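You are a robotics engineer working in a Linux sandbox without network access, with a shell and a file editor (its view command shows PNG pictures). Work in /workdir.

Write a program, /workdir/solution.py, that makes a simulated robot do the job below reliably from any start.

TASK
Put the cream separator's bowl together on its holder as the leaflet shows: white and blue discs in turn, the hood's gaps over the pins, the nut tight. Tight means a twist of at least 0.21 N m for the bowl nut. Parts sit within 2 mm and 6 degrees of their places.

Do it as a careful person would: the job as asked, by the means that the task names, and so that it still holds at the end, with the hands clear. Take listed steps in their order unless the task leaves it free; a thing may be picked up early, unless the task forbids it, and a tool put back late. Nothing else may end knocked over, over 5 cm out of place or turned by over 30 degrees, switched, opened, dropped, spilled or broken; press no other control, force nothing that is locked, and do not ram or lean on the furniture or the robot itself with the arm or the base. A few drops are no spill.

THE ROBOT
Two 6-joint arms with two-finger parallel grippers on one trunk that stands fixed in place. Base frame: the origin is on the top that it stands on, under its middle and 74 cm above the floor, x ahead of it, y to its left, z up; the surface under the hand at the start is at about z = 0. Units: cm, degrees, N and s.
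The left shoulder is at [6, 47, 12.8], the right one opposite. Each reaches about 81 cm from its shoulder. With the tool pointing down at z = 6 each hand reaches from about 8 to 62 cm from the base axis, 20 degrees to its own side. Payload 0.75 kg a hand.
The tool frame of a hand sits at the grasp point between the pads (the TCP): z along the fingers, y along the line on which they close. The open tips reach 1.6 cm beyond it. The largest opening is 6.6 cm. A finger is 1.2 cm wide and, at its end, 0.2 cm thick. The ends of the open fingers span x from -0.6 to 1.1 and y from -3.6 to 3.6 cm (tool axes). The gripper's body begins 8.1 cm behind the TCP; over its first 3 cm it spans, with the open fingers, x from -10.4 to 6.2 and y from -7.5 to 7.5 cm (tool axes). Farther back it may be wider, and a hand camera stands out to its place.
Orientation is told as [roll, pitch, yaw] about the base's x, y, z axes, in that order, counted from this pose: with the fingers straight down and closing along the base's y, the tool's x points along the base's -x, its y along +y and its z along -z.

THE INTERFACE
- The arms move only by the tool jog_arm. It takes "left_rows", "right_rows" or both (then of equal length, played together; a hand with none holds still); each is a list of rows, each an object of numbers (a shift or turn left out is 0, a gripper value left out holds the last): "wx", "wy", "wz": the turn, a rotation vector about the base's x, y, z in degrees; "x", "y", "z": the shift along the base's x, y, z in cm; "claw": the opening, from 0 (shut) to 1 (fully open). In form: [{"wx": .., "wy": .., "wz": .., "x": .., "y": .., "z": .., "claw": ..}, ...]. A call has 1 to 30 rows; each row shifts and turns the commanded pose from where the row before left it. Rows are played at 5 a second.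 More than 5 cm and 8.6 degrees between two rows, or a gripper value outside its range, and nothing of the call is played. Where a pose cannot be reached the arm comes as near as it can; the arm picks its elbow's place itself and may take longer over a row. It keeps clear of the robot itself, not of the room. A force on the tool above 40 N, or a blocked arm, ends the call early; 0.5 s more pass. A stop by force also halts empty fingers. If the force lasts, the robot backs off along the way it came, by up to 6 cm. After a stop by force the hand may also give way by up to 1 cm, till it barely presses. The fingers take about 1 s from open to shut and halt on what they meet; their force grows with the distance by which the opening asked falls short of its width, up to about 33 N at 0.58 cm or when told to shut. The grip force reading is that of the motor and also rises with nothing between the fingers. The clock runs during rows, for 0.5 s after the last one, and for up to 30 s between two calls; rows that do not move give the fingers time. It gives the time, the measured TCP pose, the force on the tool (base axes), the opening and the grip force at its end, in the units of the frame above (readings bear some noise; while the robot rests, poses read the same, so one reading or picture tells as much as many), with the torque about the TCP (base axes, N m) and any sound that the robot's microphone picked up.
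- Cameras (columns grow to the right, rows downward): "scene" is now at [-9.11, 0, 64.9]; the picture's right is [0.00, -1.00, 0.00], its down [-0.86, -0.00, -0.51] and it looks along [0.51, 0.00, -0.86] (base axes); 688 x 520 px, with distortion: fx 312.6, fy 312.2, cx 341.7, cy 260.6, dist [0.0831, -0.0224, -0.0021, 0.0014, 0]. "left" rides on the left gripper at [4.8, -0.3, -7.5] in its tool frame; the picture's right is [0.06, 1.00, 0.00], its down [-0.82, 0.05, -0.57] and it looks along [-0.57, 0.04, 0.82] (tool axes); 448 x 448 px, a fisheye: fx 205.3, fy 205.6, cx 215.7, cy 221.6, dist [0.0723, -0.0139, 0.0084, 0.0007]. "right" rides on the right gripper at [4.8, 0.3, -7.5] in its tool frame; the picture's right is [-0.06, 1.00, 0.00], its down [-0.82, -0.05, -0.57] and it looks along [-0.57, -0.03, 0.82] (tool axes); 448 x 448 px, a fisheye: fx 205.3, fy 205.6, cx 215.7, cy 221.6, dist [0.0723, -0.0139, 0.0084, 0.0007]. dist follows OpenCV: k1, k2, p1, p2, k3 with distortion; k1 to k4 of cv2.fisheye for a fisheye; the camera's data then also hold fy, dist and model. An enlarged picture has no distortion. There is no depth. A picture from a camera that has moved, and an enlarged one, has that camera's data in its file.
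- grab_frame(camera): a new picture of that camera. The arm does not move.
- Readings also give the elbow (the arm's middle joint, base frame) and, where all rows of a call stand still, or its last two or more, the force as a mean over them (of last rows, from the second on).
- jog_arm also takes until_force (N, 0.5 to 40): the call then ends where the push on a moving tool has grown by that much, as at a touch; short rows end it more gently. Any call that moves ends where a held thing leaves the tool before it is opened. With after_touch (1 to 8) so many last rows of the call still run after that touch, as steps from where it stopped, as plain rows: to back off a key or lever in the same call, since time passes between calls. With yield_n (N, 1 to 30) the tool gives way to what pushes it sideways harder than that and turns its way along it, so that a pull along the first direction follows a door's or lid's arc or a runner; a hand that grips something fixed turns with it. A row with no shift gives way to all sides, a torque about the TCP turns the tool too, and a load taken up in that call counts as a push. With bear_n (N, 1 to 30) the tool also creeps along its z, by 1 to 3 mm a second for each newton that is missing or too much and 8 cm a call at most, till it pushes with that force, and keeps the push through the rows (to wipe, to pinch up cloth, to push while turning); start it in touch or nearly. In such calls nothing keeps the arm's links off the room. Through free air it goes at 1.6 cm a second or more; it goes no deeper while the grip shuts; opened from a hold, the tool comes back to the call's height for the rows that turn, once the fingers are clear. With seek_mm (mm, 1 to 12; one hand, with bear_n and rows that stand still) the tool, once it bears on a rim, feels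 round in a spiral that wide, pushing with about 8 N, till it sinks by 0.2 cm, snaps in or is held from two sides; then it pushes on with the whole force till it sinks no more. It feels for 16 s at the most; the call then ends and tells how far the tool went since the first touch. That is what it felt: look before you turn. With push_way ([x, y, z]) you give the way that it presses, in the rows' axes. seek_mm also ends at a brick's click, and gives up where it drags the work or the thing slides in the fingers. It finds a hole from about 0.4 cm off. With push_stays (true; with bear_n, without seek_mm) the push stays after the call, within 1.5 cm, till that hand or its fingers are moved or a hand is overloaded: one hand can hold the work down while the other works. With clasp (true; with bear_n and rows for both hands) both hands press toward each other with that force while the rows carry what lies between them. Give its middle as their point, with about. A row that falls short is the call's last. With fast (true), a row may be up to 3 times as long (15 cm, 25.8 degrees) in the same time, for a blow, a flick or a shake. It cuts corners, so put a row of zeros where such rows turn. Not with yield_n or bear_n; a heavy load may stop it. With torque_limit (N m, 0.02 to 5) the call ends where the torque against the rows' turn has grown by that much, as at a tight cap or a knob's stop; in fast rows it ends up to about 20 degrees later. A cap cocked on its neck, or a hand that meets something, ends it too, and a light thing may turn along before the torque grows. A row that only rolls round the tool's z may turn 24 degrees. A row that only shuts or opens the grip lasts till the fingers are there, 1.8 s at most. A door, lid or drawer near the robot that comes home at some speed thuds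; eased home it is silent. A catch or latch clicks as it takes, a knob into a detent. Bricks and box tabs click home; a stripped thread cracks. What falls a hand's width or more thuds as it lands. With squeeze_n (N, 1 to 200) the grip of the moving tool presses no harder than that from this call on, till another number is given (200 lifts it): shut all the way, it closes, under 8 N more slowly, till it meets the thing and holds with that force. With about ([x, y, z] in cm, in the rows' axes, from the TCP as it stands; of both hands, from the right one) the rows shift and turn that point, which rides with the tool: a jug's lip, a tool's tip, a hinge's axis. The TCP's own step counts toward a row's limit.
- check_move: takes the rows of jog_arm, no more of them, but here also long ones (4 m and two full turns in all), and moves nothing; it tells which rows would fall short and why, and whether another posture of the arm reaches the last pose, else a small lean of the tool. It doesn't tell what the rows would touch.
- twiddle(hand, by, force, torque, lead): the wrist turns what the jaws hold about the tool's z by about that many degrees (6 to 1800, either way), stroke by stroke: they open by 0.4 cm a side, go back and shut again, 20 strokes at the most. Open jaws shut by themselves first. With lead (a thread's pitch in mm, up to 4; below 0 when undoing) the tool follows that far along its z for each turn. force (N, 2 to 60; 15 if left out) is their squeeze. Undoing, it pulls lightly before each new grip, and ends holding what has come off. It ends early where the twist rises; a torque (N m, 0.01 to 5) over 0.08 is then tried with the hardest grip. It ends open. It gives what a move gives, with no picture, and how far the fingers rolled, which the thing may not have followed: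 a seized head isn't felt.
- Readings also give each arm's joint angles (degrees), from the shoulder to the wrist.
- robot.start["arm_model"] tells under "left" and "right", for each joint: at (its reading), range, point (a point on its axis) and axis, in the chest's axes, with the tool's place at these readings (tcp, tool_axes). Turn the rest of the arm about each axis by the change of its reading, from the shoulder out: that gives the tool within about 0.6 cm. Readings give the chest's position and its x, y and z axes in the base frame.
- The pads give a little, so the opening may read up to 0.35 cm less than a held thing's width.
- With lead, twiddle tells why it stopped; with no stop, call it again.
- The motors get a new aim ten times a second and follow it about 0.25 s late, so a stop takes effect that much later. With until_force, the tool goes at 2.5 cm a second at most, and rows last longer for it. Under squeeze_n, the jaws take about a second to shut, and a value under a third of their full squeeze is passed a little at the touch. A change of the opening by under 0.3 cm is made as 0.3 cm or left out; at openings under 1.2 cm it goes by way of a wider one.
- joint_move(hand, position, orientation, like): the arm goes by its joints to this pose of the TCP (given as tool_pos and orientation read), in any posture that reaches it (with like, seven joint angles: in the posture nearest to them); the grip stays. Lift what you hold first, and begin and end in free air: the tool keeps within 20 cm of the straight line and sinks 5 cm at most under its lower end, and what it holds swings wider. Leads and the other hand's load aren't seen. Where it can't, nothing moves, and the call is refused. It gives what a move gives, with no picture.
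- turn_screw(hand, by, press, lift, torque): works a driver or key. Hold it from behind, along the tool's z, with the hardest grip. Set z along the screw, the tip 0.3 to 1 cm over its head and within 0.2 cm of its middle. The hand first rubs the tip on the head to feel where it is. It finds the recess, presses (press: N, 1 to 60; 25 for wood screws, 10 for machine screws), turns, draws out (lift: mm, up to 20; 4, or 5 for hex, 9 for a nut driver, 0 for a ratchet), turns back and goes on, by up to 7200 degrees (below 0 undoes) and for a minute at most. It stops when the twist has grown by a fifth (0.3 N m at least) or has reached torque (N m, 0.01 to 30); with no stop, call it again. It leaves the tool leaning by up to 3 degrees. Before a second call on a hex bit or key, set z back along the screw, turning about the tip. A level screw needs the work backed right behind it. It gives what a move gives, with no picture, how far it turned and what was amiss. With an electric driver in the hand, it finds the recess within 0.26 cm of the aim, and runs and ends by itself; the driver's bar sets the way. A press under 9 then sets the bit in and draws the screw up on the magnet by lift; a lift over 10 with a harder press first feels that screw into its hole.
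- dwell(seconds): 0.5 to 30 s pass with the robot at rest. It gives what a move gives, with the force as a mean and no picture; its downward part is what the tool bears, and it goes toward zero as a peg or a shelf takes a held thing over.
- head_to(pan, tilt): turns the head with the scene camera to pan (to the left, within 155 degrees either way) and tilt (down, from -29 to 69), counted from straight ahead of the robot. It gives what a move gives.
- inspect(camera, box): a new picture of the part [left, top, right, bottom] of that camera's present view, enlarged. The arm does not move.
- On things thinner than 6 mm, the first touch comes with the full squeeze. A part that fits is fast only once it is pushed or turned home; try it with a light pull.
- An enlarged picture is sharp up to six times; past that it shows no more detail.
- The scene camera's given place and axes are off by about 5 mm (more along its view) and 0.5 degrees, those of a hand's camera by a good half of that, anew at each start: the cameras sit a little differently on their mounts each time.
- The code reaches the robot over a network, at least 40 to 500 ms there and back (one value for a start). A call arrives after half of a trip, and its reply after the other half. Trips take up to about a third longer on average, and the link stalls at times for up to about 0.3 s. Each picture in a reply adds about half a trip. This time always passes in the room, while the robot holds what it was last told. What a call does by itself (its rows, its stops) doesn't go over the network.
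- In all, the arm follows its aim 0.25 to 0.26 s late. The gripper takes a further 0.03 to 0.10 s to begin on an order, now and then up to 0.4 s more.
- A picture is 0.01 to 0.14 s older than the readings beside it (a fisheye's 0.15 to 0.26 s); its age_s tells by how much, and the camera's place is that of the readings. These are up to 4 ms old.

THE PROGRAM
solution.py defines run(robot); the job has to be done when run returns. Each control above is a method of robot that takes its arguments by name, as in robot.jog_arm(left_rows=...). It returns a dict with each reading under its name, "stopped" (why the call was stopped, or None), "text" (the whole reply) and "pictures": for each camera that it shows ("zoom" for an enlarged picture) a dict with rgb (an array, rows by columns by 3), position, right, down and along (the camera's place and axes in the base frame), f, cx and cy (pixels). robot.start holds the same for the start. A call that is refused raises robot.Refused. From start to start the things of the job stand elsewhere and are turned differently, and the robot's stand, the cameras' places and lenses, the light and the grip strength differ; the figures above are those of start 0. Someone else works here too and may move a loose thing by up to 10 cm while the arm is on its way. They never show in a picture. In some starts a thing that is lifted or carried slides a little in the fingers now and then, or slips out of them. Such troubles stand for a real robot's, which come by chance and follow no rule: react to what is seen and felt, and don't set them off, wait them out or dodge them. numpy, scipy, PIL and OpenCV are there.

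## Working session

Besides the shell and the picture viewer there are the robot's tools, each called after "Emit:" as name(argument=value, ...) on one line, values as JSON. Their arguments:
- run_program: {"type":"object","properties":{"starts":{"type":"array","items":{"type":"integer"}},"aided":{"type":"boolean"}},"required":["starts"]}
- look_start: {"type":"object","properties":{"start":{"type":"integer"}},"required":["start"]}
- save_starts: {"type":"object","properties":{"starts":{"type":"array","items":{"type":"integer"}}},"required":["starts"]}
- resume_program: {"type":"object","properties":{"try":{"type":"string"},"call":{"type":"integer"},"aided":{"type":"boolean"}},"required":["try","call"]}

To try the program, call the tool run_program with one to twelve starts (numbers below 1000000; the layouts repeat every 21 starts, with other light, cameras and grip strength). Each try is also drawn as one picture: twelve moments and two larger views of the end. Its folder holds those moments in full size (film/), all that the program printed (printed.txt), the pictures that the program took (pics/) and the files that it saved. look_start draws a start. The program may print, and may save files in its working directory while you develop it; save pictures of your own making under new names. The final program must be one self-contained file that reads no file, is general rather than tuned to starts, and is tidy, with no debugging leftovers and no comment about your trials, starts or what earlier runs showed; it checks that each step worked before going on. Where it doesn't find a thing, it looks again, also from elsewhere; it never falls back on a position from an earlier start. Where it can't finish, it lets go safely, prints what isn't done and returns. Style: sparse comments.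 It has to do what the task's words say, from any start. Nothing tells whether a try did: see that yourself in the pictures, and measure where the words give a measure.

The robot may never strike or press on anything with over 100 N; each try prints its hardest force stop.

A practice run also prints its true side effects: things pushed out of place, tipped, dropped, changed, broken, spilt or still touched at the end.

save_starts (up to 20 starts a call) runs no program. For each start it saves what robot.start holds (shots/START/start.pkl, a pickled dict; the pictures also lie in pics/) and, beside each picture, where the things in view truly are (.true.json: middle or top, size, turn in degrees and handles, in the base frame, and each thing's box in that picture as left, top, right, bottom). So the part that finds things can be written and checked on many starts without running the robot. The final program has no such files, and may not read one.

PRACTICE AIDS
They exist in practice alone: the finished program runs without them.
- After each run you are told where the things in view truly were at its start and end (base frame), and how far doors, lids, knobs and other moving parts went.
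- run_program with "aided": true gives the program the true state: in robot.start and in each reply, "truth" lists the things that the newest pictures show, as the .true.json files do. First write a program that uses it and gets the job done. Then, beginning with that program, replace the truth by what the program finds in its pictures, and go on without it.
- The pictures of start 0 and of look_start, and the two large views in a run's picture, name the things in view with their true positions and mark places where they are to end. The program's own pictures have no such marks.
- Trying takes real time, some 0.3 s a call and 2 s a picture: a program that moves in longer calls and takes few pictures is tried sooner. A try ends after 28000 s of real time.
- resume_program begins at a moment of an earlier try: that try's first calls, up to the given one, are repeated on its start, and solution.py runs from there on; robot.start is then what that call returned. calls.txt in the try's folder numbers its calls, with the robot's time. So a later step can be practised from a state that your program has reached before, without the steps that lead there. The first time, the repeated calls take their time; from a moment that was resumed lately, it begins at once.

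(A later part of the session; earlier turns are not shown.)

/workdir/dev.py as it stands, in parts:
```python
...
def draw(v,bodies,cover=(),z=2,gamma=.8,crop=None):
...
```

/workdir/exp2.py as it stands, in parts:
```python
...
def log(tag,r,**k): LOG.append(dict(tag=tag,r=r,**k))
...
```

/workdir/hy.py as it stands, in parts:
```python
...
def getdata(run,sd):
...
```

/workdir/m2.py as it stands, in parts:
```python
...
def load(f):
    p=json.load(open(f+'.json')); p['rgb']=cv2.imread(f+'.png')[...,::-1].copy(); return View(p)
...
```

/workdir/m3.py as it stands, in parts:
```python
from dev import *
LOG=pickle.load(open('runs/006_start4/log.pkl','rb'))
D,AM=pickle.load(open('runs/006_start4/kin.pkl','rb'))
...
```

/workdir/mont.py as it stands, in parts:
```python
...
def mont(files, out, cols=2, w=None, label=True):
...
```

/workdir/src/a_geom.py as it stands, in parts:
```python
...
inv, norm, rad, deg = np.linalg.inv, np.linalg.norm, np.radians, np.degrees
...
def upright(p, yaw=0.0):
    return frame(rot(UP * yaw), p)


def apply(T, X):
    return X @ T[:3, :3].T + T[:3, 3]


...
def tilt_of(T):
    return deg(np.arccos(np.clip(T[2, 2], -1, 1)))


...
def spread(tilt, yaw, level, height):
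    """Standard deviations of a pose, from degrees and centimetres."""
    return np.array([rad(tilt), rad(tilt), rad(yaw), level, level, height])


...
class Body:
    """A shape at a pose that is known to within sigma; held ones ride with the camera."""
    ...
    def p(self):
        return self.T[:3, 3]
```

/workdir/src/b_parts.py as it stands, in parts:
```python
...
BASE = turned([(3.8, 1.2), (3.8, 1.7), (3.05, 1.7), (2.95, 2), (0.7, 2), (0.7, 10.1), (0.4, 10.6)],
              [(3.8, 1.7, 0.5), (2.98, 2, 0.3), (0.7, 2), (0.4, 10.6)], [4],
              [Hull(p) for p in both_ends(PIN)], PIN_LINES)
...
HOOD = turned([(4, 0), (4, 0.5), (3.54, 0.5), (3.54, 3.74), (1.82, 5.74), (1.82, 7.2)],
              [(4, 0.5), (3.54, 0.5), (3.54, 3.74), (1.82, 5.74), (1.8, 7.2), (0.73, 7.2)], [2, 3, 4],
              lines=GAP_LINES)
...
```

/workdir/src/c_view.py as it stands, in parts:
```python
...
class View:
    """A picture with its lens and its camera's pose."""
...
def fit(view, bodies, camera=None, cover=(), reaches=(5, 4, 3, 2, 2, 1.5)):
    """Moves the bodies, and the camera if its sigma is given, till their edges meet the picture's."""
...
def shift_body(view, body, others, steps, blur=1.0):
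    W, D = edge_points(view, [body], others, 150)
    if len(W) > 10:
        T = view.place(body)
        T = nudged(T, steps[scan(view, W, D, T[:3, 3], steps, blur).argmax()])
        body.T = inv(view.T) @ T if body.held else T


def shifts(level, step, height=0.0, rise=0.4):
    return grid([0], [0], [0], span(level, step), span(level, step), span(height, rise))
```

```bash
cd /workdir; cat exp2.py x3.py dev.py hy.py mont.py
```

```text
import pickle
LOG=[]
R0=np.diag([-1.,1,-1])
def ori(o): return Rotation.from_euler('xyz',o,degrees=True).as_matrix()@R0
def pose(yaw,lean=0,roll=0): return Rotation.from_euler('xyz',[roll,-lean,yaw],degrees=True).as_matrix()@R0
np.set_printoptions(precision=2,suppress=True,linewidth=170)
def log(tag,r,**k): LOG.append(dict(tag=tag,r=r,**k))
def dump(): pickle.dump(LOG,open('log.pkl','wb'))
def tru(r,name,near=None):
    c=[t for t in r['truth'] if t['name']==name]
    if not c: return None
    if near is not None: c.sort(key=lambda t:norm(np.array(t['centre'])-near))
    return c[0]
def brief(t): return t and (t['centre'],t['yaw'],t['tilt'])
class XArm:
    def __init__(s,robot,side,marks):
        s.robot,s.side,s.marks=robot,side,marks; s.read(robot.start); s.sh=np.array([6,47. if side=='left' else -47.,12.8]); s.C=s.T.copy()
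        s.err=np.zeros(6); s.first=True
        v=View(robot.start['pictures'][side]); s.given=inv(s.T)@v.T; s.mount=s.given.copy()
    def calib(s):
        v=View(s.robot.start['pictures'][s.side]); v.T=s.mount.copy()
        b=Body(fingers(6.6)[1],np.eye(4),np.zeros(6))
        shift_camera(v,[b],[],shifts(.6,.06,.6,.15),.7); fit(v,[b],spread(.2,.2,.25,.25),reaches=(3,2,2,1.5)); s.mount=v.T; print('mount',s.mount[:3,3],b.support)
    def read(s,r):
        s.r=r; s.T=frame(ori(r[s.side+'_orientation']),r[s.side+'_tool_pos']); s.open=r[s.side+'_opening']
    @property
    def true(s): return nudged(s.T,s.err)
    def rows(s,d,step=3.5,n=None):
        n=n or int(max(1,np.ceil(norm(d[3:])/step),np.ceil(deg(norm(d[:3]))/8)))
        return [dict(zip(('wx','wy','wz','x','y','z'),map(float,np.r_[deg(d[:3]),d[3:]]/n)))]*n
    def jog(s,rows,**k):
        for i in range(0,len(rows),30):
            r=s.robot.jog_arm(**{s.side+'_rows':rows[i:i+30]},**k); s.read(r)
            for w in rows[i:i+30]: s.C=nudged(s.C,np.r_[rad([w.get(a,0) for a in ('wx','wy','wz')]),[w.get(a,0) for a in 'xyz']])
            log('jog',r,side=s.side,C=s.C.copy(),rows=rows[i:i+30],k=k)
            if r['stopped']: print('STOP',r['stopped']); break
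        return r
    def go(s,T,it=0,step=3.5,**k):
        for i in range(it+1): r=s.jog(s.rows(gap(T,s.true),step),**k)
        return r
    def az(s,p): return deg(np.arctan2(p[1]-s.sh[1],p[0]-s.sh[0]))
    def cover(s): return [Body(fingers(s.open)[0],inv(s.mount),np.zeros(6),held=True)]
    def look(s,tag='look',extra=(),scanit=False):
        r=s.robot.grab_frame(camera=s.side); v=View(r['pictures'][s.side]); s.last=r
        s.raw=v.T@inv(s.given); v.T=s.true@s.mount; B=[Body(b.shape,b.T.copy(),b.sigma) for b in s.marks]; cov=s.cover()
        if s.first: shift_camera(v,B,B+cov+list(extra),grid(*[span(rad(6),rad(.6))]*2,span(rad(4),rad(2)),[0],[0],[0]),1.5); fit(v,B,spread(3,3,2,2),cov+list(extra),(8,6,5,4)); s.first=False
        shift_camera(v,B,B+cov+list(extra),shifts(1.2,.12,.8))
        if scanit:
            for e in extra: shift_body(v,e,B+cov,shifts(.8,.08,.4,.2))
        d=fit(v,B+list(extra),spread(1.5,1.5,1,1),cov)
        s.err=gap(v.T@inv(s.mount),s.T); s.v=v
        log(tag,r,side=s.side,rd=s.r,cam=v.T.copy(),mount=s.mount.copy(),doubt=d,sup=[(b.seen,b.support) for b in B],extra=[(e.name,e.T.copy(),e.held,e.support) for e in extra])
        return v
    def zoom(s,X,radius,tag):
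        v=s.v; u=v.project(np.array(X,float)); h=v.f[0]*radius/norm(X-v.T[:3,3])
        b=[int(max(0,u[0]-h)),int(max(0,u[1]-h)),int(min(448,u[0]+h)),int(min(448,u[1]+h))]
        log(tag,s.robot.inspect(camera=s.side,box=b),cam=v.T.copy(),side=s.side)
def landmarks(tr,holder):
    M=[Body(HOLDER,upright([*holder,0],rad(-90)),spread(0,0,0,0))]
    ds=[t for t in tr if 'disc' in t['name']]
    for sg in (1,-1):
        d=np.array([t['centre'][:2] for t in ds if (t['centre'][1]-holder[1])*sg>0]); yaw=rad([t['yaw'] for t in ds if (t['centre'][1]-holder[1])*sg>0][0])
        c=d.mean(0)-(rot(UP*yaw)@[sg*9.2/5,-4.6/5,0])[:2]
        M.append(Body(BOARD,upright([*c,0],yaw),spread(0,.5,.06,0)))
    for t in ds: M.append(Body(TOP_DISC if 'red' in t['name'] else DISC,upright([*t['centre'][:2],2]),spread(0,0,.06,0),t['name']))
    return M
def run(robot):
    log('start',robot.start); tr=robot.start['truth']
    M=landmarks(tr,(26.5,-5)); L,R=XArm(robot,'left',M),XArm(robot,'right',M)
    try:
        rng=np.random.default_rng(1)
        for A in (L,R): A.calib()
        L.go(frame(pose(-30),[30,30,24])); R.go(frame(pose(30),[30,-30,24]))
        for A,sg in ((L,1),(R,-1)):
            A.go(frame(pose(A.az([30,sg*12])),[30,sg*12-2,18])); A.look(); print(A.err)
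            T0=frame(pose(A.az([26.5,-5]),15),[26.5,-5,14]); A.go(T0); A.look()
            c=np.zeros(6)
            for i in range(36):
                amp=[.3,.6,1.2][i%3]
                d=np.r_[rad(rng.normal(size=3))*amp*.8*(i%2),rng.normal(size=3)*amp*.6]-c*.3; c+=d
                A.jog(A.rows(d)); A.look('hyst')
            print(A.err)
            A.go(frame(pose(-sg*30),[30,sg*35,24]))
    finally: dump()
import glob,pickle,json,sys
for _f in sorted(glob.glob('/workdir/src/[a-e]_*.py')): exec(compile(open(_f).read(),_f,'exec'))
from mont import mont
np.set_printoptions(precision=2,suppress=True,linewidth=170)
def draw(v,bodies,cover=(),z=2,gamma=.8,crop=None):
    im=cv2.resize((255*(v.rgb[...,::-1]/255.)**gamma).astype(np.uint8),None,fx=z,fy=z,interpolation=cv2.INTER_CUBIC)
    al=[]
    for b in bodies:
        X,D,E=v.outline(b,[*bodies,*cover])
        if not len(X): continue
        uv=v.project(apply(v.place(b),X)); al.append(uv)
        for u in uv: cv2.circle(im,tuple(np.round(((u+.5)*z-.5)*8).astype(int)),6,(255,0,255) if b.held else (0,255,0),-1,cv2.LINE_AA,3)
    if crop is not None:
        c=(v.project(np.array(crop[0],float))*z).astype(int); h=crop[1]
        im=cv2.getRectSubPix(im,(2*h,2*h),(float(c[0]),float(c[1])))
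    return im
def ori(o): return Rotation.from_euler('xyz',o,degrees=True).as_matrix()@np.diag([-1.,1,-1])
def shapefit(make,p0,obs,sig,reaches=(5,4,3,3,2,2,2),free=None):
    """obs: list of (view, fn(shape)->(bodies, index of body, camera sigma, cover))"""
    p=np.array(p0,float)
    for reach in reaches:
        A=np.diag(1/np.array(sig)**2); B=-A@(p-p0)
        for v,bodies,idx,cam,cover in obs:
            for i in idx: bodies[i].shape=make(p)
            fit(v,bodies,cam,cover,(reach,reach))
            for i in idx:
                b=bodies[i]; T=v.place(b); eye=apply(inv(T),v.T[:3,3])
                X,D,E=v.outline(b,[*bodies,*cover])
                if len(X)<5: continue
                uv,n=v.normals(T,X,D); off,st=v.crossings(uv,n,reach)
                w=np.minimum(st,1.5)**.7*(st>.12)/(1+(off/(.4*reach))**2)**2; k=np.arange(len(X)),w.argmax(1); off,w=off[k],w[k]
                J=[]
                for j in range(len(p)):
                    s=make(p+1e-3*np.eye(len(p))[j]); s.solids=[]
                    X1,_,E1=s.edges(eye,v.f[0]); d=norm(X[:,None]-X1[None],axis=2)+9*(E[:,None]!=E1[None]); X1=X1[d.argmin(1)]
                    J.append(np.where(d.min(1)<.01,((v.project(apply(T,X1))-uv)*n).sum(1)*1e3,0))
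                J=np.array(J).T
                if free is not None:
                    W=apply(T,X); g=np.stack([((v.project(W+e)-uv)*n).sum(1) for e in np.eye(3)*1e-3],1)*1e3
                    K=np.c_[np.cross(W-T[:3,3],g),g][:,free]; J=J-K@np.linalg.lstsq(K*np.sqrt(w)[:,None],J*np.sqrt(w)[:,None],rcond=1e-6)[0]
                A+=J.T@(J*w[:,None]); B+=J.T@(w*off)
        p=p+np.linalg.solve(A,B)
    return p,np.sqrt(np.diag(inv(A)))
from dev import *
J6=[0,1,3,4,5,6]
def fk(m,q):
    T=np.eye(4); ax=[]
    for j,a in zip(J6,q):
        u=unit(np.array(m['axis'][j],float)); p=np.array(m['point'][j])+[0,0,12.8]
        ax.append((T[:3,:3]@u,apply(T,p))); R=rot(u*rad(a-m['at'][j])); T=T@frame(R,p-R@p)
    u,_,v=np.linalg.svd(np.array(m['tool_axes']).T)
    T=T@frame(u@v,np.array(m['tcp'])+[0,0,12.8])
    return T,np.array([np.r_[a,np.cross(a,T[:3,3]-o)] for a,o in ax]).T*rad(1)
def ik(m,T,q):
    q=np.array(q,float)
    for i in range(6):
        F,J=fk(m,q); q=q+np.linalg.solve(J,gap(T,F))
    return q
def getdata(run,sd):
    LOG=pickle.load(open(f'runs/{run}/log.pkl','rb')); m=LOG[0]['r']['arm_model'][sd]; D=[]
    s0=LOG[0]['r']; given=inv(frame(ori(s0[sd+'_orientation']),s0[sd+'_tool_pos']))@View(s0['pictures'][sd]).T
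    for l in LOG:
        if l.get('side')!=sd: continue
        if l['tag']=='jog': C=l['C']
        if l['tag']=='hyst':
            rd=l['rd']; q=np.array(rd[sd+'_joint angles'])[J6]; T=frame(ori(rd[sd+'_orientation']),rd[sd+'_tool_pos'])
            F,J=fk(m,q); w=np.r_[np.array(rd[sd+'_wrist_torque'])*100,rd[sd+'_wrist_force']]
            D.append((ik(m,C,q),q,ik(m,T,q),ik(m,View(l['r']['pictures'][sd]).T@inv(given),q),ik(m,l['cam']@inv(l['mount']),q),J.T@w/rad(1)/100,l['doubt']))
    return [np.array(a) for a in zip(*D)],m
if __name__=='__main__':
  ims=[]
  for run,sd in (('007_start0','left'),('007_start0','right'),('007_start4','left'),('007_start4','right')):
    (qc,q,qp,qg,qt,tau,dbt),m=getdata(run,sd)
    print(run,sd,'q-qp',(q-qp).std(0),'qg-qp',(qg-qp).std(0),'doubt',deg(np.median(dbt[:,:3],0)),np.median(dbt[:,3:],0))
    lag=qc-qp; e=qt-qp
    for j in range(6):
        for x,y,sx,sy in ((np.diff(qp[:,j]),lag[1:,j]-lag[:,j].mean(),2,1.2),(np.diff(qp[:,j]),e[1:,j]-e[:,j].mean(),2,1.2),(lag[:,j]-lag[:,j].mean(),e[:,j]-e[:,j].mean(),1.2,1.2))[0:2]:
            im=np.full((200,240,3),255,np.uint8); cv2.line(im,(120,0),(120,200),(200,200,200)); cv2.line(im,(0,100),(240,100),(200,200,200)); cv2.rectangle(im,(0,0),(239,199),(0,0,0))
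            for a,b in zip(x,y): cv2.circle(im,(int(120+a/sx*120),int(100-b/sy*100)),2,(200,0,0) if len(ims)%2==0 else (0,0,220),-1)
            cv2.putText(im,f'{run[-1]}{sd[0]} j{j}',(3,14),0,.45,(0,0,0)); ims.append(im)
  order=[k*12+j*2+t for k in range(4) for t in (0,1) for j in range(6)]
  mont([ims[i] for i in order],'pics/a.png',6)
import sys, cv2, numpy as np
def mont(files, out, cols=2, w=None, label=True):
    ims=[]
    for f in files:
        im=cv2.imread(f) if isinstance(f,str) else f
        if w: im=cv2.resize(im,(w,int(im.shape[0]*w/im.shape[1])),interpolation=cv2.INTER_AREA if w<im.shape[1] else cv2.INTER_CUBIC)
        if label and isinstance(f,str): 
            im=im.copy(); cv2.putText(im,f.split('/')[-1][:-4],(3,14),0,0.5,(0,255,255),1)
        ims.append(im)
    H=max(i.shape[0] for i in ims); W=max(i.shape[1] for i in ims)
    rows=(len(ims)+cols-1)//cols
    o=np.zeros((rows*H,cols*W,3),np.uint8)
    for k,i in enumerate(ims):
        o[k//cols*H:k//cols*H+i.shape[0],k%cols*W:k%cols*W+i.shape[1]]=i
    cv2.imwrite(out,o)
if __name__=='__main__':
    mont(sys.argv[4:],sys.argv[1],int(sys.argv[2]),int(sys.argv[3]) or None)
```

View /workdir/start0/pics/000_scene.png

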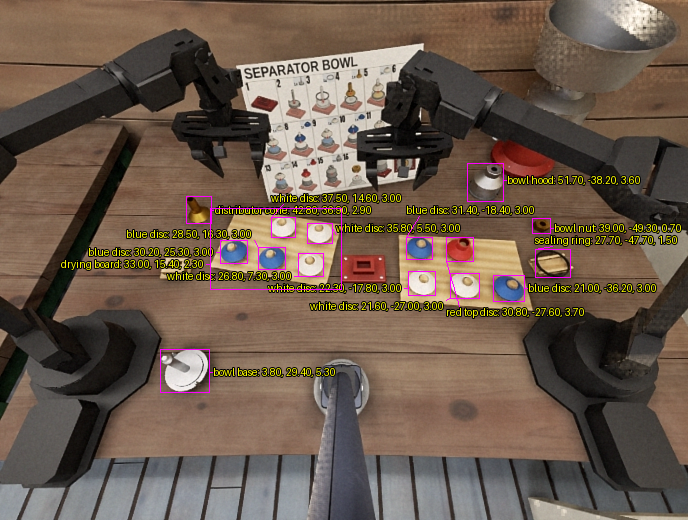

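```bash
cd /workdir; ls pics | head -50; ls runs; ls runs/006_start4 runs/006_start4/pics | head -120; cat shots/0/pics/000_scene.true.json | head -c 3000
```

```text
a.png
b.png
sheet0.png
sheet1.png
sheet2.png
sheet3.png
sheet4.png
002_start1
003_start0
004_start0
005_start0
006_start4
007_start0
007_start4
runs/006_start4:
calls.txt
film
film.png
kin.pkl
log.pkl
pics
printed.txt
solution.py

runs/006_start4/pics:
000_left.json
000_left.png
000_right.json
000_right.png
000_scene.json
000_scene.png
004_left.json
004_left.png
005_zoom.json
005_zoom.png
008_left.json
008_left.png
009_zoom.json
009_zoom.png
012_left.json
012_left.png
013_zoom.json
013_zoom.png
016_left.json
016_left.png
017_zoom.json
017_zoom.png
020_right.json
020_right.png
021_zoom.json
021_zoom.png
024_right.json
024_right.png
025_zoom.json
025_zoom.png
028_right.json
028_right.png
029_zoom.json
029_zoom.png
033_right.json
033_right.png
034_zoom.json
034_zoom.png
037_right.json
037_right.png
038_zoom.json
038_zoom.png
041_right.json
041_right.png
042_zoom.json
042_zoom.png
045_right.json
045_right.png
046_zoom.json
046_zoom.png
048_right.json
048_right.png
049_zoom.json
049_zoom.png
053_right.json
053_right.png
054_zoom.json
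054_zoom.png
059_left.json
059_left.png
061_left.json
061_left.png
064_left.json
064_left.png
066_left.json
066_left.png
068_left.json
068_left.png
071_left.json
071_left.png
073_left.json
073_left.png
076_left.json
076_left.png
078_left.json
078_left.png
080_left.json
080_left.png
083_left.json
083_left.png
085_left.json
085_left.png
087_left.json
087_left.png
089_left.json
089_left.png
092_left.json
092_left.png
094_left.json
094_left.png
097_left.json
097_left.png
099_left.json
099_left.png
101_left.json
101_left.png
104_left.json
104_left.png
106_left.json
106_left.png
108_left.json
108_left.png
112_right.json
112_right.png
115_right.json
115_right.png
117_right.json
117_right.png
119_right.json
{"time_s": 0.0, "things": [{"name": "bowl base", "centre": [3.8, 29.4, 5.3], "size": [8.2, 7.6, 10.6], "yaw": 47.0, "tilt": 0, "foot_top_z": [0.0, 10.6], "box": [160, 349, 209, 392]}, {"name": "sealing ring", "centre": [27.7, -47.7, 1.5], "size": [7.1, 7.1, 0.4], "yaw": -79.0, "tilt": 0, "foot_top_z": [1.3, 1.7], "box": [535, 249, 570, 277]}, {"name": "distributor cone", "centre": [42.8, 36.9, 2.9], "size": [5.5, 5.5, 5.7], "yaw": -19.0, "tilt": 0, "foot_top_z": [0.0, 5.7], "box": [186, 196, 211, 223]}, {"name": "white disc", "centre": [26.8, 7.3, 3.0], "size": [6.0, 6.0, 2.0], "yaw": -101.0, "tilt": 0, "foot_top_z": [2.0, 4.0], "box": [298, 253, 323, 276]}, {"name": "blue disc", "centre": [21.0, -36.2, 3.0], "size": [6.0, 6.0, 2.0], "yaw": -94.0, "tilt": 0, "foot_top_z": [2.0, 4.0], "box": [493, 275, 524, 301]}, {"name": "white disc", "centre": [35.8, 5.5, 3.0], "size": [6.0, 6.0, 2.0], "yaw": -101.0, "tilt": 0, "foot_top_z": [2.0, 4.0], "box": [307, 223, 332, 243]}, {"name": "blue disc", "centre": [28.5, 16.3, 3.0], "size": [6.0, 6.0, 2.0], "yaw": -101.0, "tilt": 0, "foot_top_z":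 [2.0, 4.0], "box": [258, 247, 285, 269]}, {"name": "white disc", "centre": [21.6, -27.0, 3.0], "size": [6.0, 6.0, 2.0], "yaw": -94.0, "tilt": 0, "foot_top_z": [2.0, 4.0], "box": [450, 273, 479, 298]}, {"name": "blue disc", "centre": [31.4, -18.4, 3.0], "size": [6.0, 6.0, 2.0], "yaw": -94.0, "tilt": 0, "foot_top_z": [2.0, 4.0], "box": [406, 237, 432, 259]}, {"name": "white disc", "centre": [22.3, -17.8, 3.0], "size": [6.0, 6.0, 2.0], "yaw": -94.0, "tilt": 0, "foot_top_z": [2.0, 4.0], "box": [408, 271, 435, 295]}, {"name": "blue disc", "centre": [30.2, 25.3, 3.0], "size": [6.0, 6.0, 2.0], "yaw": -101.0, "tilt": 0, "foot_top_z": [2.0, 4.0], "box": [220, 240, 247, 263]}, {"name": "white disc", "centre": [37.5, 14.6, 3.0], "size": [6.0, 6.0, 2.0], "yaw": -101.0, "tilt": 0, "foot_top_z": [2.0, 4.0], "box": [271, 217, 295, 237]}, {"name": "red top disc", "centre": [30.8, -27.6, 3.7], "size": [6.0, 6.0, 3.4], "yaw": -94.0, "tilt": 0, "foot_top_z": [2.0, 5.4], "box": [446, 237, 473, 261]}, {"name": "bowl hood", "centre": [51.7, -38.2, 3.6], "size": [8.0, 7.9, 7.2], "yaw": 53.0, "tilt": 0, "foot_top_z": [0.0, 7.2], "box": [467, 163, 503, 201]}, {"name": "bowl nut", "centre": [39.0, -49.3, 0.7], "size": [3.0, 3.5, 1.3], "yaw": 87.0, "tilt": 0, "foot_top_z": [0.0, 1.3], "box": [532, 218, 550, 233]}, {"name": "drying board", "centre": [33.0, 15.4, 2.3], "size": [27.6, 18.0, 4.5], "yaw": -101.0, "tilt": 0, "foot_top_z": [0.0, 4.5], "box": [210, 208, 341, 289]}]}
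```

```bash
cd /workdir; P=runs/006_start4/pics; python3 mont.py pics/a.png 4 400 $P/004_left.png $P/005_zoom.png $P/009_zoom.png $P/013_zoom.png $P/020_right.png $P/021_zoom.png $P/025_zoom.png $P/029_zoom.png $P/034_zoom.png $P/042_zoom.png $P/046_zoom.png $P/054_zoom.png; cat runs/006_start4/calls.txt | head -20
```

```text
1 1.6 s jog_arm
2 3.3 s jog_arm
3 4.7 s jog_arm
4 4.8 s grab_frame
5 4.9 s inspect
6 6.5 s jog_arm
7 6.6 s grab_frame
8 6.7 s inspect
9 8.0 s jog_arm
10 10.1 s jog_arm
11 10.2 s grab_frame
12 10.4 s inspect
13 12.0 s jog_arm
14 12.1 s grab_frame
15 12.2 s inspect
16 13.4 s jog_arm
17 15.4 s jog_arm
18 15.5 s grab_frame
19 15.7 s inspect
20 17.3 s jog_arm
```

View /workdir/pics/a.png

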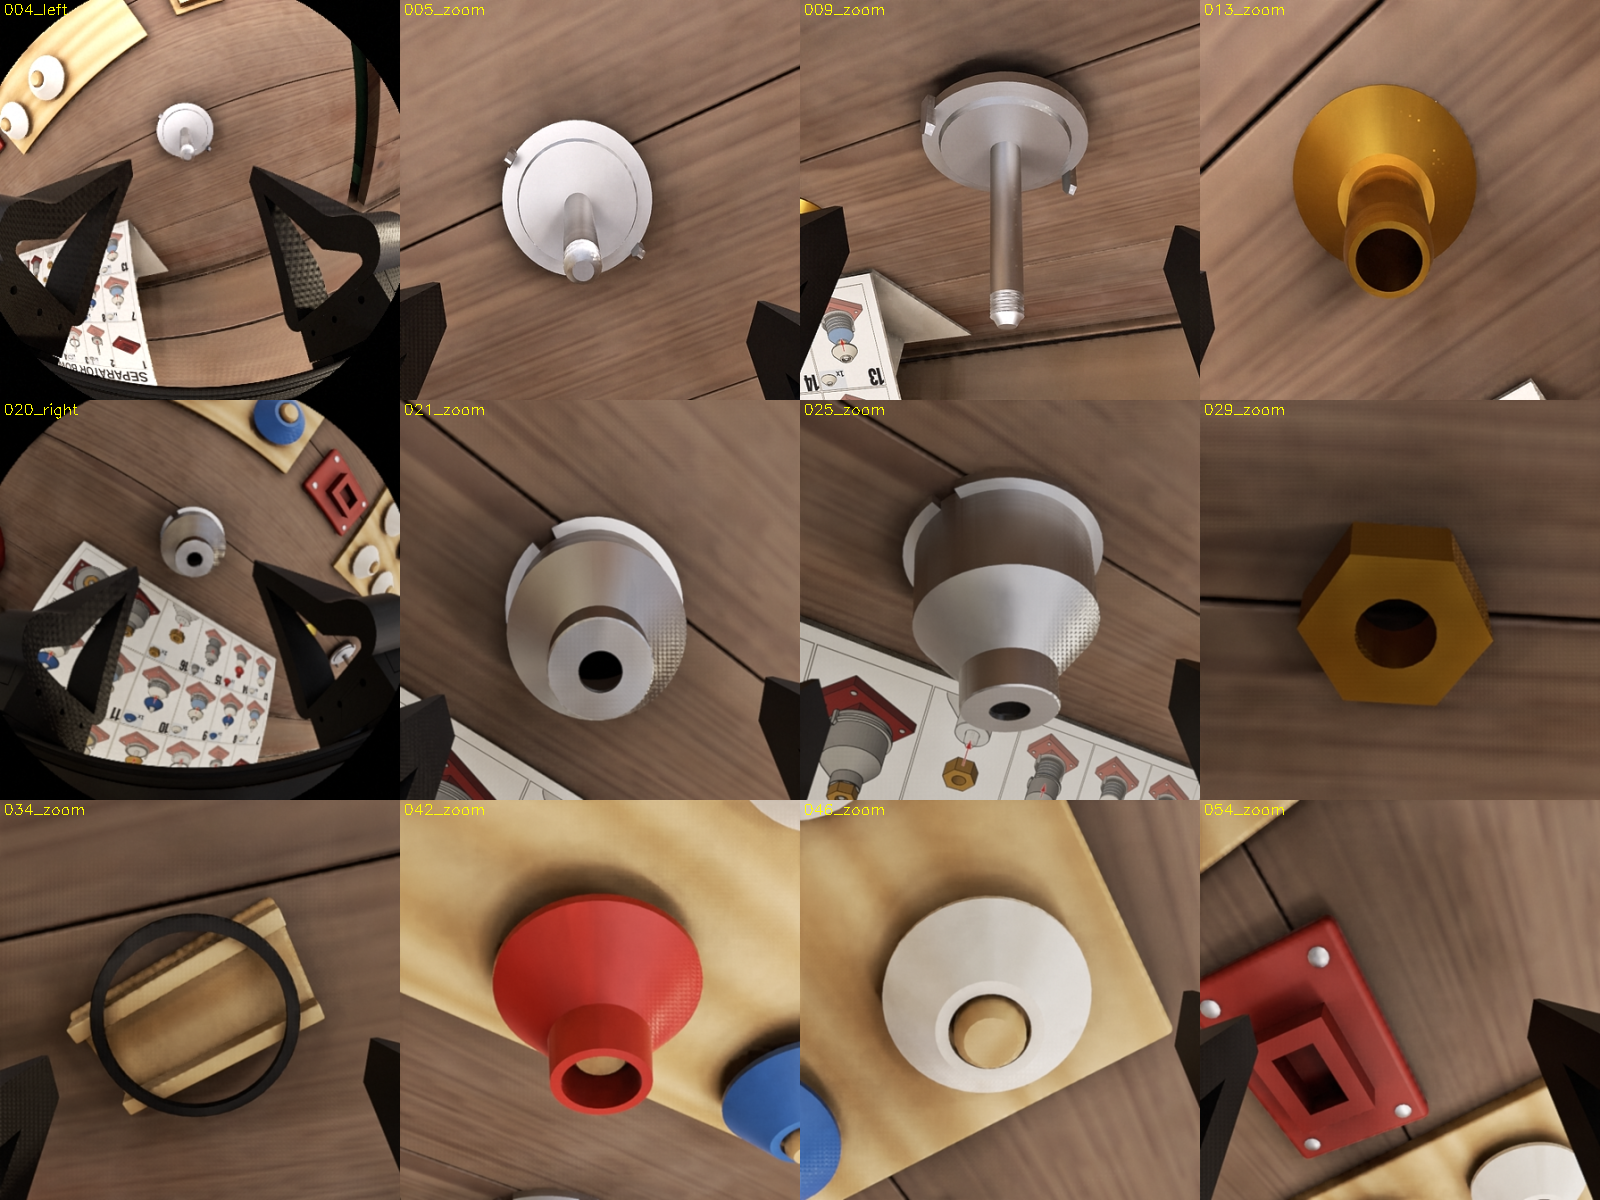

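```bash
cd /workdir; export OMP_NUM_THREADS=1; cat > t1.py <<'E'
from hy import *
for run,sd in (('007_start0','left'),('007_start0','right'),('007_start4','left'),('007_start4','right')):
    (qc,q,qp,qg,qt,tau,dbt),m=getdata(run,sd)
    lag=qc-qp
    print(run,sd,'q',q.mean(0))
    for j in range(6):
        A=np.c_[tau[:,j],np.ones(len(tau))]; c=np.linalg.lstsq(A,lag[:,j],rcond=None)[0]
        d=np.diff(qp[:,j]); big=abs(d)>.15; B=np.c_[np.sign(d[big]),np.ones(big.sum())]; e=np.linalg.lstsq(B,lag[1:,j][big],rcond=None)[0]
        print(' j',j,'lag per Nm %.3f off %.2f res %.3f lagstd %.2f'%(*c,(A@c-lag[:,j]).std(),lag[:,j].std()),'| h %.2f centre %.2f res %.2f n %d'%(*e,(B@e-lag[1:,j][big]).std(),big.sum()), 'offs %.2f'%(qt-qp)[:,j].mean())
print(json.dumps(m))
E
python3 t1.py; cat kin2.py | head -60
```

```text
007_start0 left q [67.73 32.2  62.58 -0.08 72.35 -2.25]
 j 0 lag per Nm -0.238 off 0.39 res 0.196 lagstd 0.21 | h 0.20 centre 0.43 res 0.09 n 13 offs 0.79
 j 1 lag per Nm 0.280 off -0.62 res 0.520 lagstd 0.59 | h 0.77 centre -0.70 res 0.17 n 14 offs -0.56
 j 2 lag per Nm -0.177 off -0.21 res 0.272 lagstd 0.53 | h 0.50 centre -0.21 res 0.28 n 28 offs 0.51
 j 3 lag per Nm -0.310 off -0.92 res 0.126 lagstd 0.13 | h 0.08 centre -0.92 res 0.15 n 12 offs -0.28
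 j 4 lag per Nm 0.050 off -0.18 res 0.201 lagstd 0.22 | h 0.10 centre -0.18 res 0.20 n 28 offs -1.94
 j 5 lag per Nm -3.274 off 0.68 res 0.178 lagstd 0.27 | h 0.28 centre 0.64 res 0.12 n 18 offs 1.29
007_start0 right q [61.78 13.94 90.88  5.64 62.29 -4.48]
 j 0 lag per Nm -0.423 off 0.44 res 0.225 lagstd 0.26 | h 0.24 centre 0.50 res 0.09 n 15 offs 2.31
 j 1 lag per Nm 0.159 off -0.09 res 0.485 lagstd 0.49 | h 0.57 centre -0.16 res 0.27 n 16 offs -0.07
 j 2 lag per Nm -0.218 off -0.17 res 0.211 lagstd 0.50 | h 0.47 centre -0.19 res 0.23 n 28 offs 0.72
 j 3 lag per Nm 0.128 off -1.34 res 0.175 lagstd 0.18 | h 0.07 centre -1.33 res 0.13 n 11 offs -4.74
 j 4 lag per Nm 0.067 off -0.60 res 0.247 lagstd 0.26 | h 0.18 centre -0.59 res 0.22 n 24 offs -2.45
 j 5 lag per Nm -2.622 off 1.02 res 0.189 lagstd 0.27 | h 0.26 centre 1.07 res 0.14 n 13 offs 2.48
007_start4 left q [67.23 32.35 62.06  3.51 71.77 -3.22]
 j 0 lag per Nm -0.339 off 0.46 res 0.173 lagstd 0.22 | h 0.27 centre 0.45 res 0.07 n 13 offs 1.47
 j 1 lag per Nm 0.318 off -0.46 res 0.474 lagstd 0.60 | h 0.74 centre -0.41 res 0.19 n 14 offs 0.31
 j 2 lag per Nm -0.169 off -0.55 res 0.343 lagstd 0.59 | h 0.50 centre -0.61 res 0.32 n 28 offs -0.29
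 j 3 lag per Nm 0.107 off -1.17 res 0.178 lagstd 0.18 | h 0.14 centre -1.21 res 0.16 n 16 offs -3.47
 j 4 lag per Nm 0.027 off -0.17 res 0.240 lagstd 0.25 | h 0.06 centre -0.15 res 0.25 n 31 offs -0.45
 j 5 lag per Nm -4.037 off 0.83 res 0.188 lagstd 0.38 | h 0.36 centre 0.79 res 0.19 n 19 offs 1.26
007_start4 right q [64.79 16.35 89.63 -1.49 59.33  0.82]
 j 0 lag per Nm -0.564 off 0.45 res 0.211 lagstd 0.29 | h 0.33 centre 0.49 res 0.07 n 12 offs -0.79
 j 1 lag per Nm 0.057 off 0.07 res 0.514 lagstd 0.52 | h 0.63 centre -0.03 res 0.13 n 15 offs -0.85
 j 2 lag per Nm -0.196 off -0.42 res 0.235 lagstd 0.49 | h 0.47 centre -0.46 res 0.18 n 22 offs 0.84
 j 3 lag per Nm 0.217 off -1.34 res 0.144 lagstd 0.15 | h 0.07 centre -1.34 res 0.11 n 15 offs 1.89
 j 4 lag per Nm 0.026 off -0.45 res 0.261 lagstd 0.26 | h 0.07 centre -0.44 res 0.25 n 29 offs -0.18
 j 5 lag per Nm -3.913 off 1.24 res 0.195 lagstd 0.29 | h 0.27 centre 1.23 res 0.19 n 16 offs -2.04
{"at": [51.81, 15.58, 0.0, 67.93, -0.02, 97.72, 51.41], "range": [[-175.0, 175.0], [-104.0, 70.0], [0.0, 0.0], [2.0, 178.0], [-175.0, 175.0], [-105.0, 126.0], [-175.0, 175.0]], "point": [[6.0, -47.0, -4.8], [6.0, -47.0, 0.0], [6.0, -47.0, 0.0], [14.53, -36.16, 27.3], [26.82, -20.54, 29.56], [32.96, -12.73, 30.69], [32.82, -12.91, 20.22]], "axis": [[0.0, 0.0, 1.0], [-0.7859, 0.6183, 0.0], [0.0, 0.0, 0.0], [-0.7859, 0.6183, 0.0], [0.6143, 0.7809, 0.113], [-0.7859, 0.6183, -0.0004], [-0.013, -0.0172, -0.9998]], "slides": [false, false, false, false, false, false, false], "tcp": [32.71, -13.07, 10.72], "tool_axes": [[-0.9999, -0.006, 0.0123], [-0.0062, 0.9998, -0.0171], [-0.0122, -0.0172, -0.9998]]}
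from vis0 import *
import pickle,sys
from scipy.optimize import least_squares
D,AM=pickle.load(open(sys.argv[1]+'/kin.pkl','rb'))
LOG=pickle.load(open(sys.argv[1]+'/log.pkl','rb'))
J=[0,1,3,4,5,6]
def fk(m,q):
    T=np.eye(4); out=[]
    for j in J:
        a=np.array(m['axis'][j]); a=a/np.linalg.norm(a); p=np.array(m['point'][j])+[0,0,12.8]
        out.append((T[:3,:3]@a,apply(T,p)))
        R=rot(a*np.radians(q[j]-m['at'][j])); T=T@frame(R,p-R@p)
    return T@frame(np.array(m['tool_axes']).T,np.array(m['tcp'])+[0,0,12.8]),out
np.set_printoptions(precision=2,suppress=True,linewidth=150)
for sd in ('left','right'):
    d=[x for x in D if x[0]==sd and x[5]<.36]; m=AM[sd]
    jl=[l['r'] for l in LOG if l['tag']=='jog' and l['side']==sd]
    prev={b['t']:np.array(a[sd+'_joint angles']) for a,b in zip(jl,jl[1:])}
    print(sd,'fk err',np.array([fk(m,x[1])[0][:3,3]-x[2][:3,3] for x in d]).std(0))
    A,B=[],[]
    for _,q,Tt,Tr,n,med,rd in d:
        T,ax=fk(m,q); p=T[:3,3]
        Jm=np.array([np.r_[np.cross(a,p-o)*np.pi/180,a] for a,o in ax]).T
        sg=np.sign(q-prev[rd['t']])[J]
        com=[(ax[1][1]+ax[2][1])/2,(ax[2][1]+ax[4][1])/2,(ax[4][1]*.6+p*.4)]; ms=[.8,.7,1.0]
        tau=np.array([sum(ms[k]*np.cross(com[k]-o,[0,0,-9.8])@a/100 for k in range(3) if k>=[0,0,1,2,2,3][j]) for j,(a,o) in enumerate(ax)])
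        tool=np.zeros((6,6)); tool[:3,:3]=T[:3,:3]; tool[3:,3:]=T[:3,:3]
        sh=ax[1][1]; base=np.zeros((6,6)); base[:3,:3]=np.eye(3); base[3:,3:]=np.eye(3); base[:3,3:]=np.array([np.cross(e,p-sh) for e in np.eye(3)]).T*np.pi/180
        A.append(dict(off=Jm,back=Jm*sg,grav=(Jm*tau)[:,[1,2,4]],tp=tool[:,:3],tr=tool[:,3:],bp=base[:,:3],br=base[:,3:]))
        B.append(np.r_[Tr[:3,3]-Tt[:3,3],Rot.from_matrix(Tr[:3,:3]@Tt[:3,:3].T).as_rotvec(degrees=True)])
    W=np.array([1,1,1,.4,.4,.4])
    for keys in (['off'],['off','tp'],['off','tp','bp'],['off','tp','back'],['off','tp','back','bp'],['off','tp','back','grav'],['off','tp','back','grav','bp','br','tr']):
        M=np.vstack([np.hstack([a[k] for k in keys])*W[:,None] for a in A]); b=np.concatenate([x*W for x in B])
        x=np.linalg.solve(M.T@M+.005*np.eye(M.shape[1]),M.T@b); r=(b-M@x).reshape(-1,6)/W
        print(keys,r.std(0)); i=0
        for k in keys: n=A[0][k].shape[1]; print('      ',k,x[i:i+n],end=''); i+=n
        print()
```

```bash
cd /workdir; python3 - <<'E'
import pickle
s=pickle.load(open('shots/0/start.pkl','rb'))
for k,v in s.items():
    if k=='pictures': print({c:{a:(b if a!='rgb' else b.shape) for a,b in p.items()} for c,p in v.items()})
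    elif k!='arm_model': print(k,repr(v)[:300])
L=pickle.load(open('runs/006_start4/log.pkl','rb'))
for l in L:
    if l['tag']=='jog': print({k:repr(v)[:700] for k,v in l['r'].items() if k!='truth'}); break
for l in L:
    if 'zoom' in l['r'].get('pictures',{}): print({a:(b if a!='rgb' else b.shape) for a,b in l['r']['pictures']['zoom'].items()}); print(l['r']['text']); break
E
```

```text
stopped None
text 't: 0.0\nleft_tool_pos: [36.48, 20.26, 21.5]\nleft_orientation: [0.8, 0.9, -0.2]\nleft_wrist_force: [0.7, -0.5, 0.0]\nleft_wrist_torque: [0.03, 0.02, 0.02]\nleft_opening: 6.6\nleft_finger_force: 0.0\nleft_joint angles: [41.2, 9.8, 0.0, 79.9, 0.0, 91.6, 41.0]\nleft_elbow: [14.31, 39.8, 41.31]\nright_
t 0.0
left_tool_pos [36.48, 20.26, 21.5]
left_orientation [0.8, 0.9, -0.2]
left_wrist_force [0.7, -0.5, 0.0]
left_wrist_torque [0.03, 0.02, 0.02]
left_opening 6.6
left_finger_force 0.0
left_joint angles [41.2, 9.8, 0.0, 79.9, 0.0, 91.6, 41.0]
left_elbow [14.31, 39.8, 41.31]
right_tool_pos [33.41, -10.78, 21.47]
right_orientation [-0.9, 0.8, 0.5]
right_wrist_force [-0.5, -1.3, -0.2]
right_wrist_torque [0.02, -0.02, 0.03]
right_opening 6.6
right_finger_force 0.0
right_joint angles [52.8, 20.2, 0.0, 64.9, 0.1, 96.1, 52.3]
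right_elbow [15.59, -34.3, 38.91]
chest position [0.02, 0.0, 12.79]
chest axes [[1.0, 0.0, 0.0], [0.0, 1.0, 0.0], [0.0, 0.0, 1.0]]
head pan, tilt [0.0, 59.6]
{'scene': {'position': array([-9.11,  0.  , 64.9 ]), 'right': array([ 7.e-04, -1.e+00,  0.e+00]), 'down': array([-8.623e-01, -6.000e-04, -5.064e-01]), 'along': array([ 5.064e-01,  3.000e-04, -8.623e-01]), 'f': 312.6, 'cx': 341.7, 'cy': 260.6, 'fy': 312.2, 'dist': array([ 0.0831, -0.0224, -0.0021,  0.0014,  0.    ]), 'model': 'radial', 'age_s': 0.043, 'rgb': (520, 688, 3)}, 'right': {'position': array([ 28.82, -10.32,  29.05]), 'right': array([ 0.051 ,  0.9986, -0.0154]), 'down': array([ 0.8254, -0.0334,  0.5636]), 'along': array([ 0.5622, -0.0414, -0.8259]), 'f': 205.3, 'cx': 215.7, 'cy': 221.6, 'fy': 205.6, 'dist': array([ 0.0723, -0.0139,  0.0084,  0.0007]), 'model': 'fisheye', 'age_s': 0.215, 'rgb': (448, 448, 3)}, 'left': {'position': array([31.94, 19.9 , 29.13]), 'right': array([-0.0563,  0.9983,  0.0172]), 'down': array([0.8262, 0.0368, 0.5621]), 'along': array([ 0.5605,  0.0459, -0.8269]), 'f': 205.3, 'cx': 215.7, 'cy': 221.6, 'fy': 205.6, 'dist': array([ 0.0723, -0.0139,  0.0084,  0.0007]), 'model': 'fisheye', 'age_s': 0.224, 'rgb': (448, 448, 3)}}
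{'stopped': 'None', 'text': '"t: 1.6\\nleft_tool_pos: [30.14, 29.68, 24.18]\\nleft_orientation: [-0.9, 0.2, -29.8]\\nleft_wrist_force: [4.9, -4.5, 3.0]\\nleft_wrist_torque: [-0.04, -0.11, 0.09]\\nleft_opening: 6.59\\nleft_finger_force: 0.0\\nleft_joint angles: [35.0, -11.6, 0.0, 100.1, 1.0, 91.6, 5.1]\\nleft_elbow: [5.79, 47.11, 43.4]\\nright_tool_pos: [32.68, -13.12, 23.51]\\nright_orientation: [-1.1, 0.8, 0.3]\\nright_wrist_force: [-2.6, -2.8, -1.9]\\nright_wrist_torque: [0.06, -0.06, -0.01]\\nright_opening: 6.59\\nright_finger_force: 0.1\\nright_joint angles: [51.8, 15.6, 0.0, 67.9, 0.0, 97.9, 51.4]\\nright_elbow: [14.51, -36.19, 40.09]\\nleft joints allow a turn about the tool\'s z of: [180.0, -170.0]\\nchest position: [0.01, -0.0, 12', 't': '1.6', 'left_tool_pos': '[30.14, 29.68, 24.18]', 'left_orientation': '[-0.9, 0.2, -29.8]', 'left_wrist_force': '[4.9, -4.5, 3.0]', 'left_wrist_torque': '[-0.04, -0.11, 0.09]', 'left_opening': '6.59', 'left_finger_force': '0.0', 'left_joint angles': '[35.0, -11.6, 0.0, 100.1, 1.0, 91.6, 5.1]', 'left_elbow': '[5.79, 47.11, 43.4]', 'right_tool_pos': '[32.68, -13.12, 23.51]', 'right_orientation': '[-1.1, 0.8, 0.3]', 'right_wrist_force': '[-2.6, -2.8, -1.9]', 'right_wrist_torque': '[0.06, -0.06, -0.01]', 'right_opening': '6.59', 'right_finger_force': '0.1', 'right_joint angles': '[51.8, 15.6, 0.0, 67.9, 0.0, 97.9, 51.4]', 'right_elbow': '[14.51, -36.19, 40.09]', "left joints allow a turn about the tool's z of": '[180.0, -170.0]', 'chest position': '[0.01, -0.0, 12.8]', 'chest axes': '[[1.0, 0.0, 0.0], [0.0, 1.0, 0.0], [0.0, 0.0, 1.0]]', 'head pan, tilt': '[-8.5, 52.8]', 'pictures': '{}'}
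{'position': array([37.67, 32.09, 26.5 ]), 'right': array([3.649e-01, 9.310e-01, 5.000e-04]), 'down': array([ 0.7641, -0.2999,  0.5711]), 'along': array([ 0.5318, -0.208 , -0.8209]), 'f': 514.5, 'cx': 224.4, 'cy': 429.5, 'age_s': 0.244, 'rgb': (448, 448, 3)}
2.51 times; it has an f, cx and cy of its own
```

View /workdir/runs/007_start4/film.png

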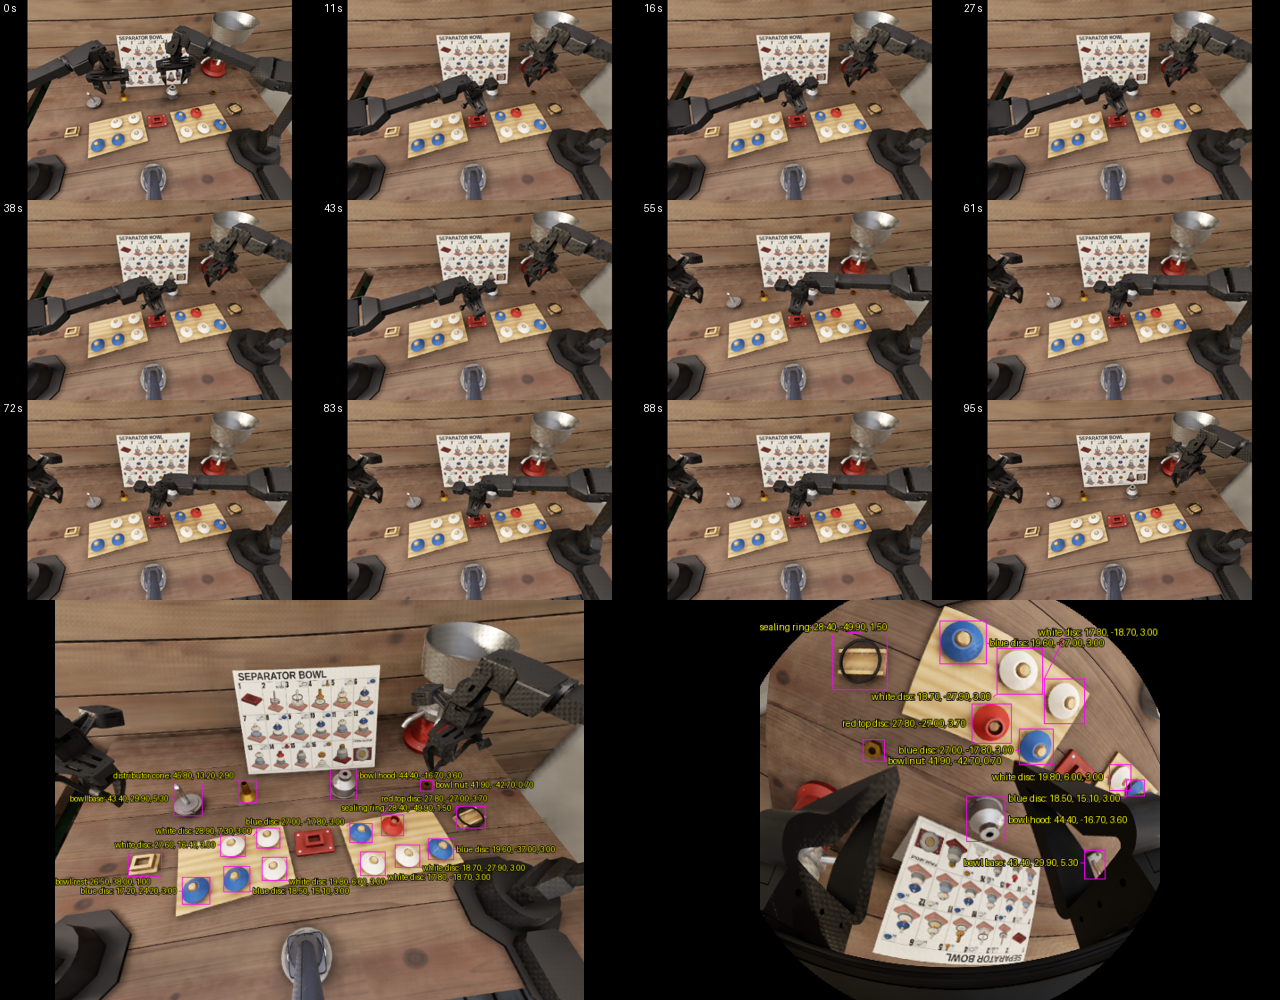

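```bash
cd /workdir; export OMP_NUM_THREADS=1; cat > t2.py <<'E'
from dev import *
L=pickle.load(open('runs/006_start4/log.pkl','rb'))
tr=L[0]['r']['truth']
Z=[l for l in L if 'zoom' in l['r'].get('pictures',{})]
print([(i,l['tag']) for i,l in enumerate(Z)])
ims=[]
for i,name,shape,h,dy in ((0,'bowl base',BASE,5.3,0),(1,'bowl base',BASE,5.3,0),(4,'bowl hood',HOOD,3.6,90),(5,'bowl hood',HOOD,3.6,90)):
    l=Z[i]; v=View(l['r']['pictures']['zoom']); v.T=l['cam'].copy(); t=[t for t in tr if t['name']==name][0]
    b=Body(shape,upright(np.array(t['centre'])-[0,0,h],rad(t['yaw']+dy)),spread(2,0,1,1))
    shift_body(v,b,[],shifts(.8,.04,.6,.2),2); fit(v,[b],reaches=(10,8,6,4,3,2)); print(name,t['yaw'],b.p,tilt_of(b.T),b.support)
    for s in (1,-1):
        if shape is BASE or (s==1): 
            P=[apply(b.T,np.array([k*3.85,0,2.4 if shape is BASE else .3])) for k in (1,-1)]; P.sort(key=lambda p:norm(p-v.T[:3,3]))
            ims.append(draw(v,[b],z=4,crop=(P[0 if s==1 else 1],190))); ims.append(draw(v,[],z=4,crop=(P[0 if s==1 else 1],190)))
mont(ims,'pics/a.png',4)
E
python3 t2.py
```

```text
[(0, 'base_z'), (1, 'base_z'), (2, 'cone_z'), (3, 'cone_z'), (4, 'hood_z'), (5, 'hood_z'), (6, 'nut_z'), (7, 'ring_z'), (8, 'red_z'), (9, 'red_z'), (10, 'disc_z'), (11, 'disc_z'), (12, 'holder_z'), (13, 'clawz'), (14, 'clawz'), (15, 'clawz')]Traceback (most recent call last):
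  File "/workdir/t2.py", line 8, in <module>
    l=Z[i]; v=View(l['r']['pictures']['zoom']); v.T=l['cam'].copy(); t=[t for t in tr if t['name']==name][0]
                                                    ~^^^^^^^
KeyError: 'cam'
```

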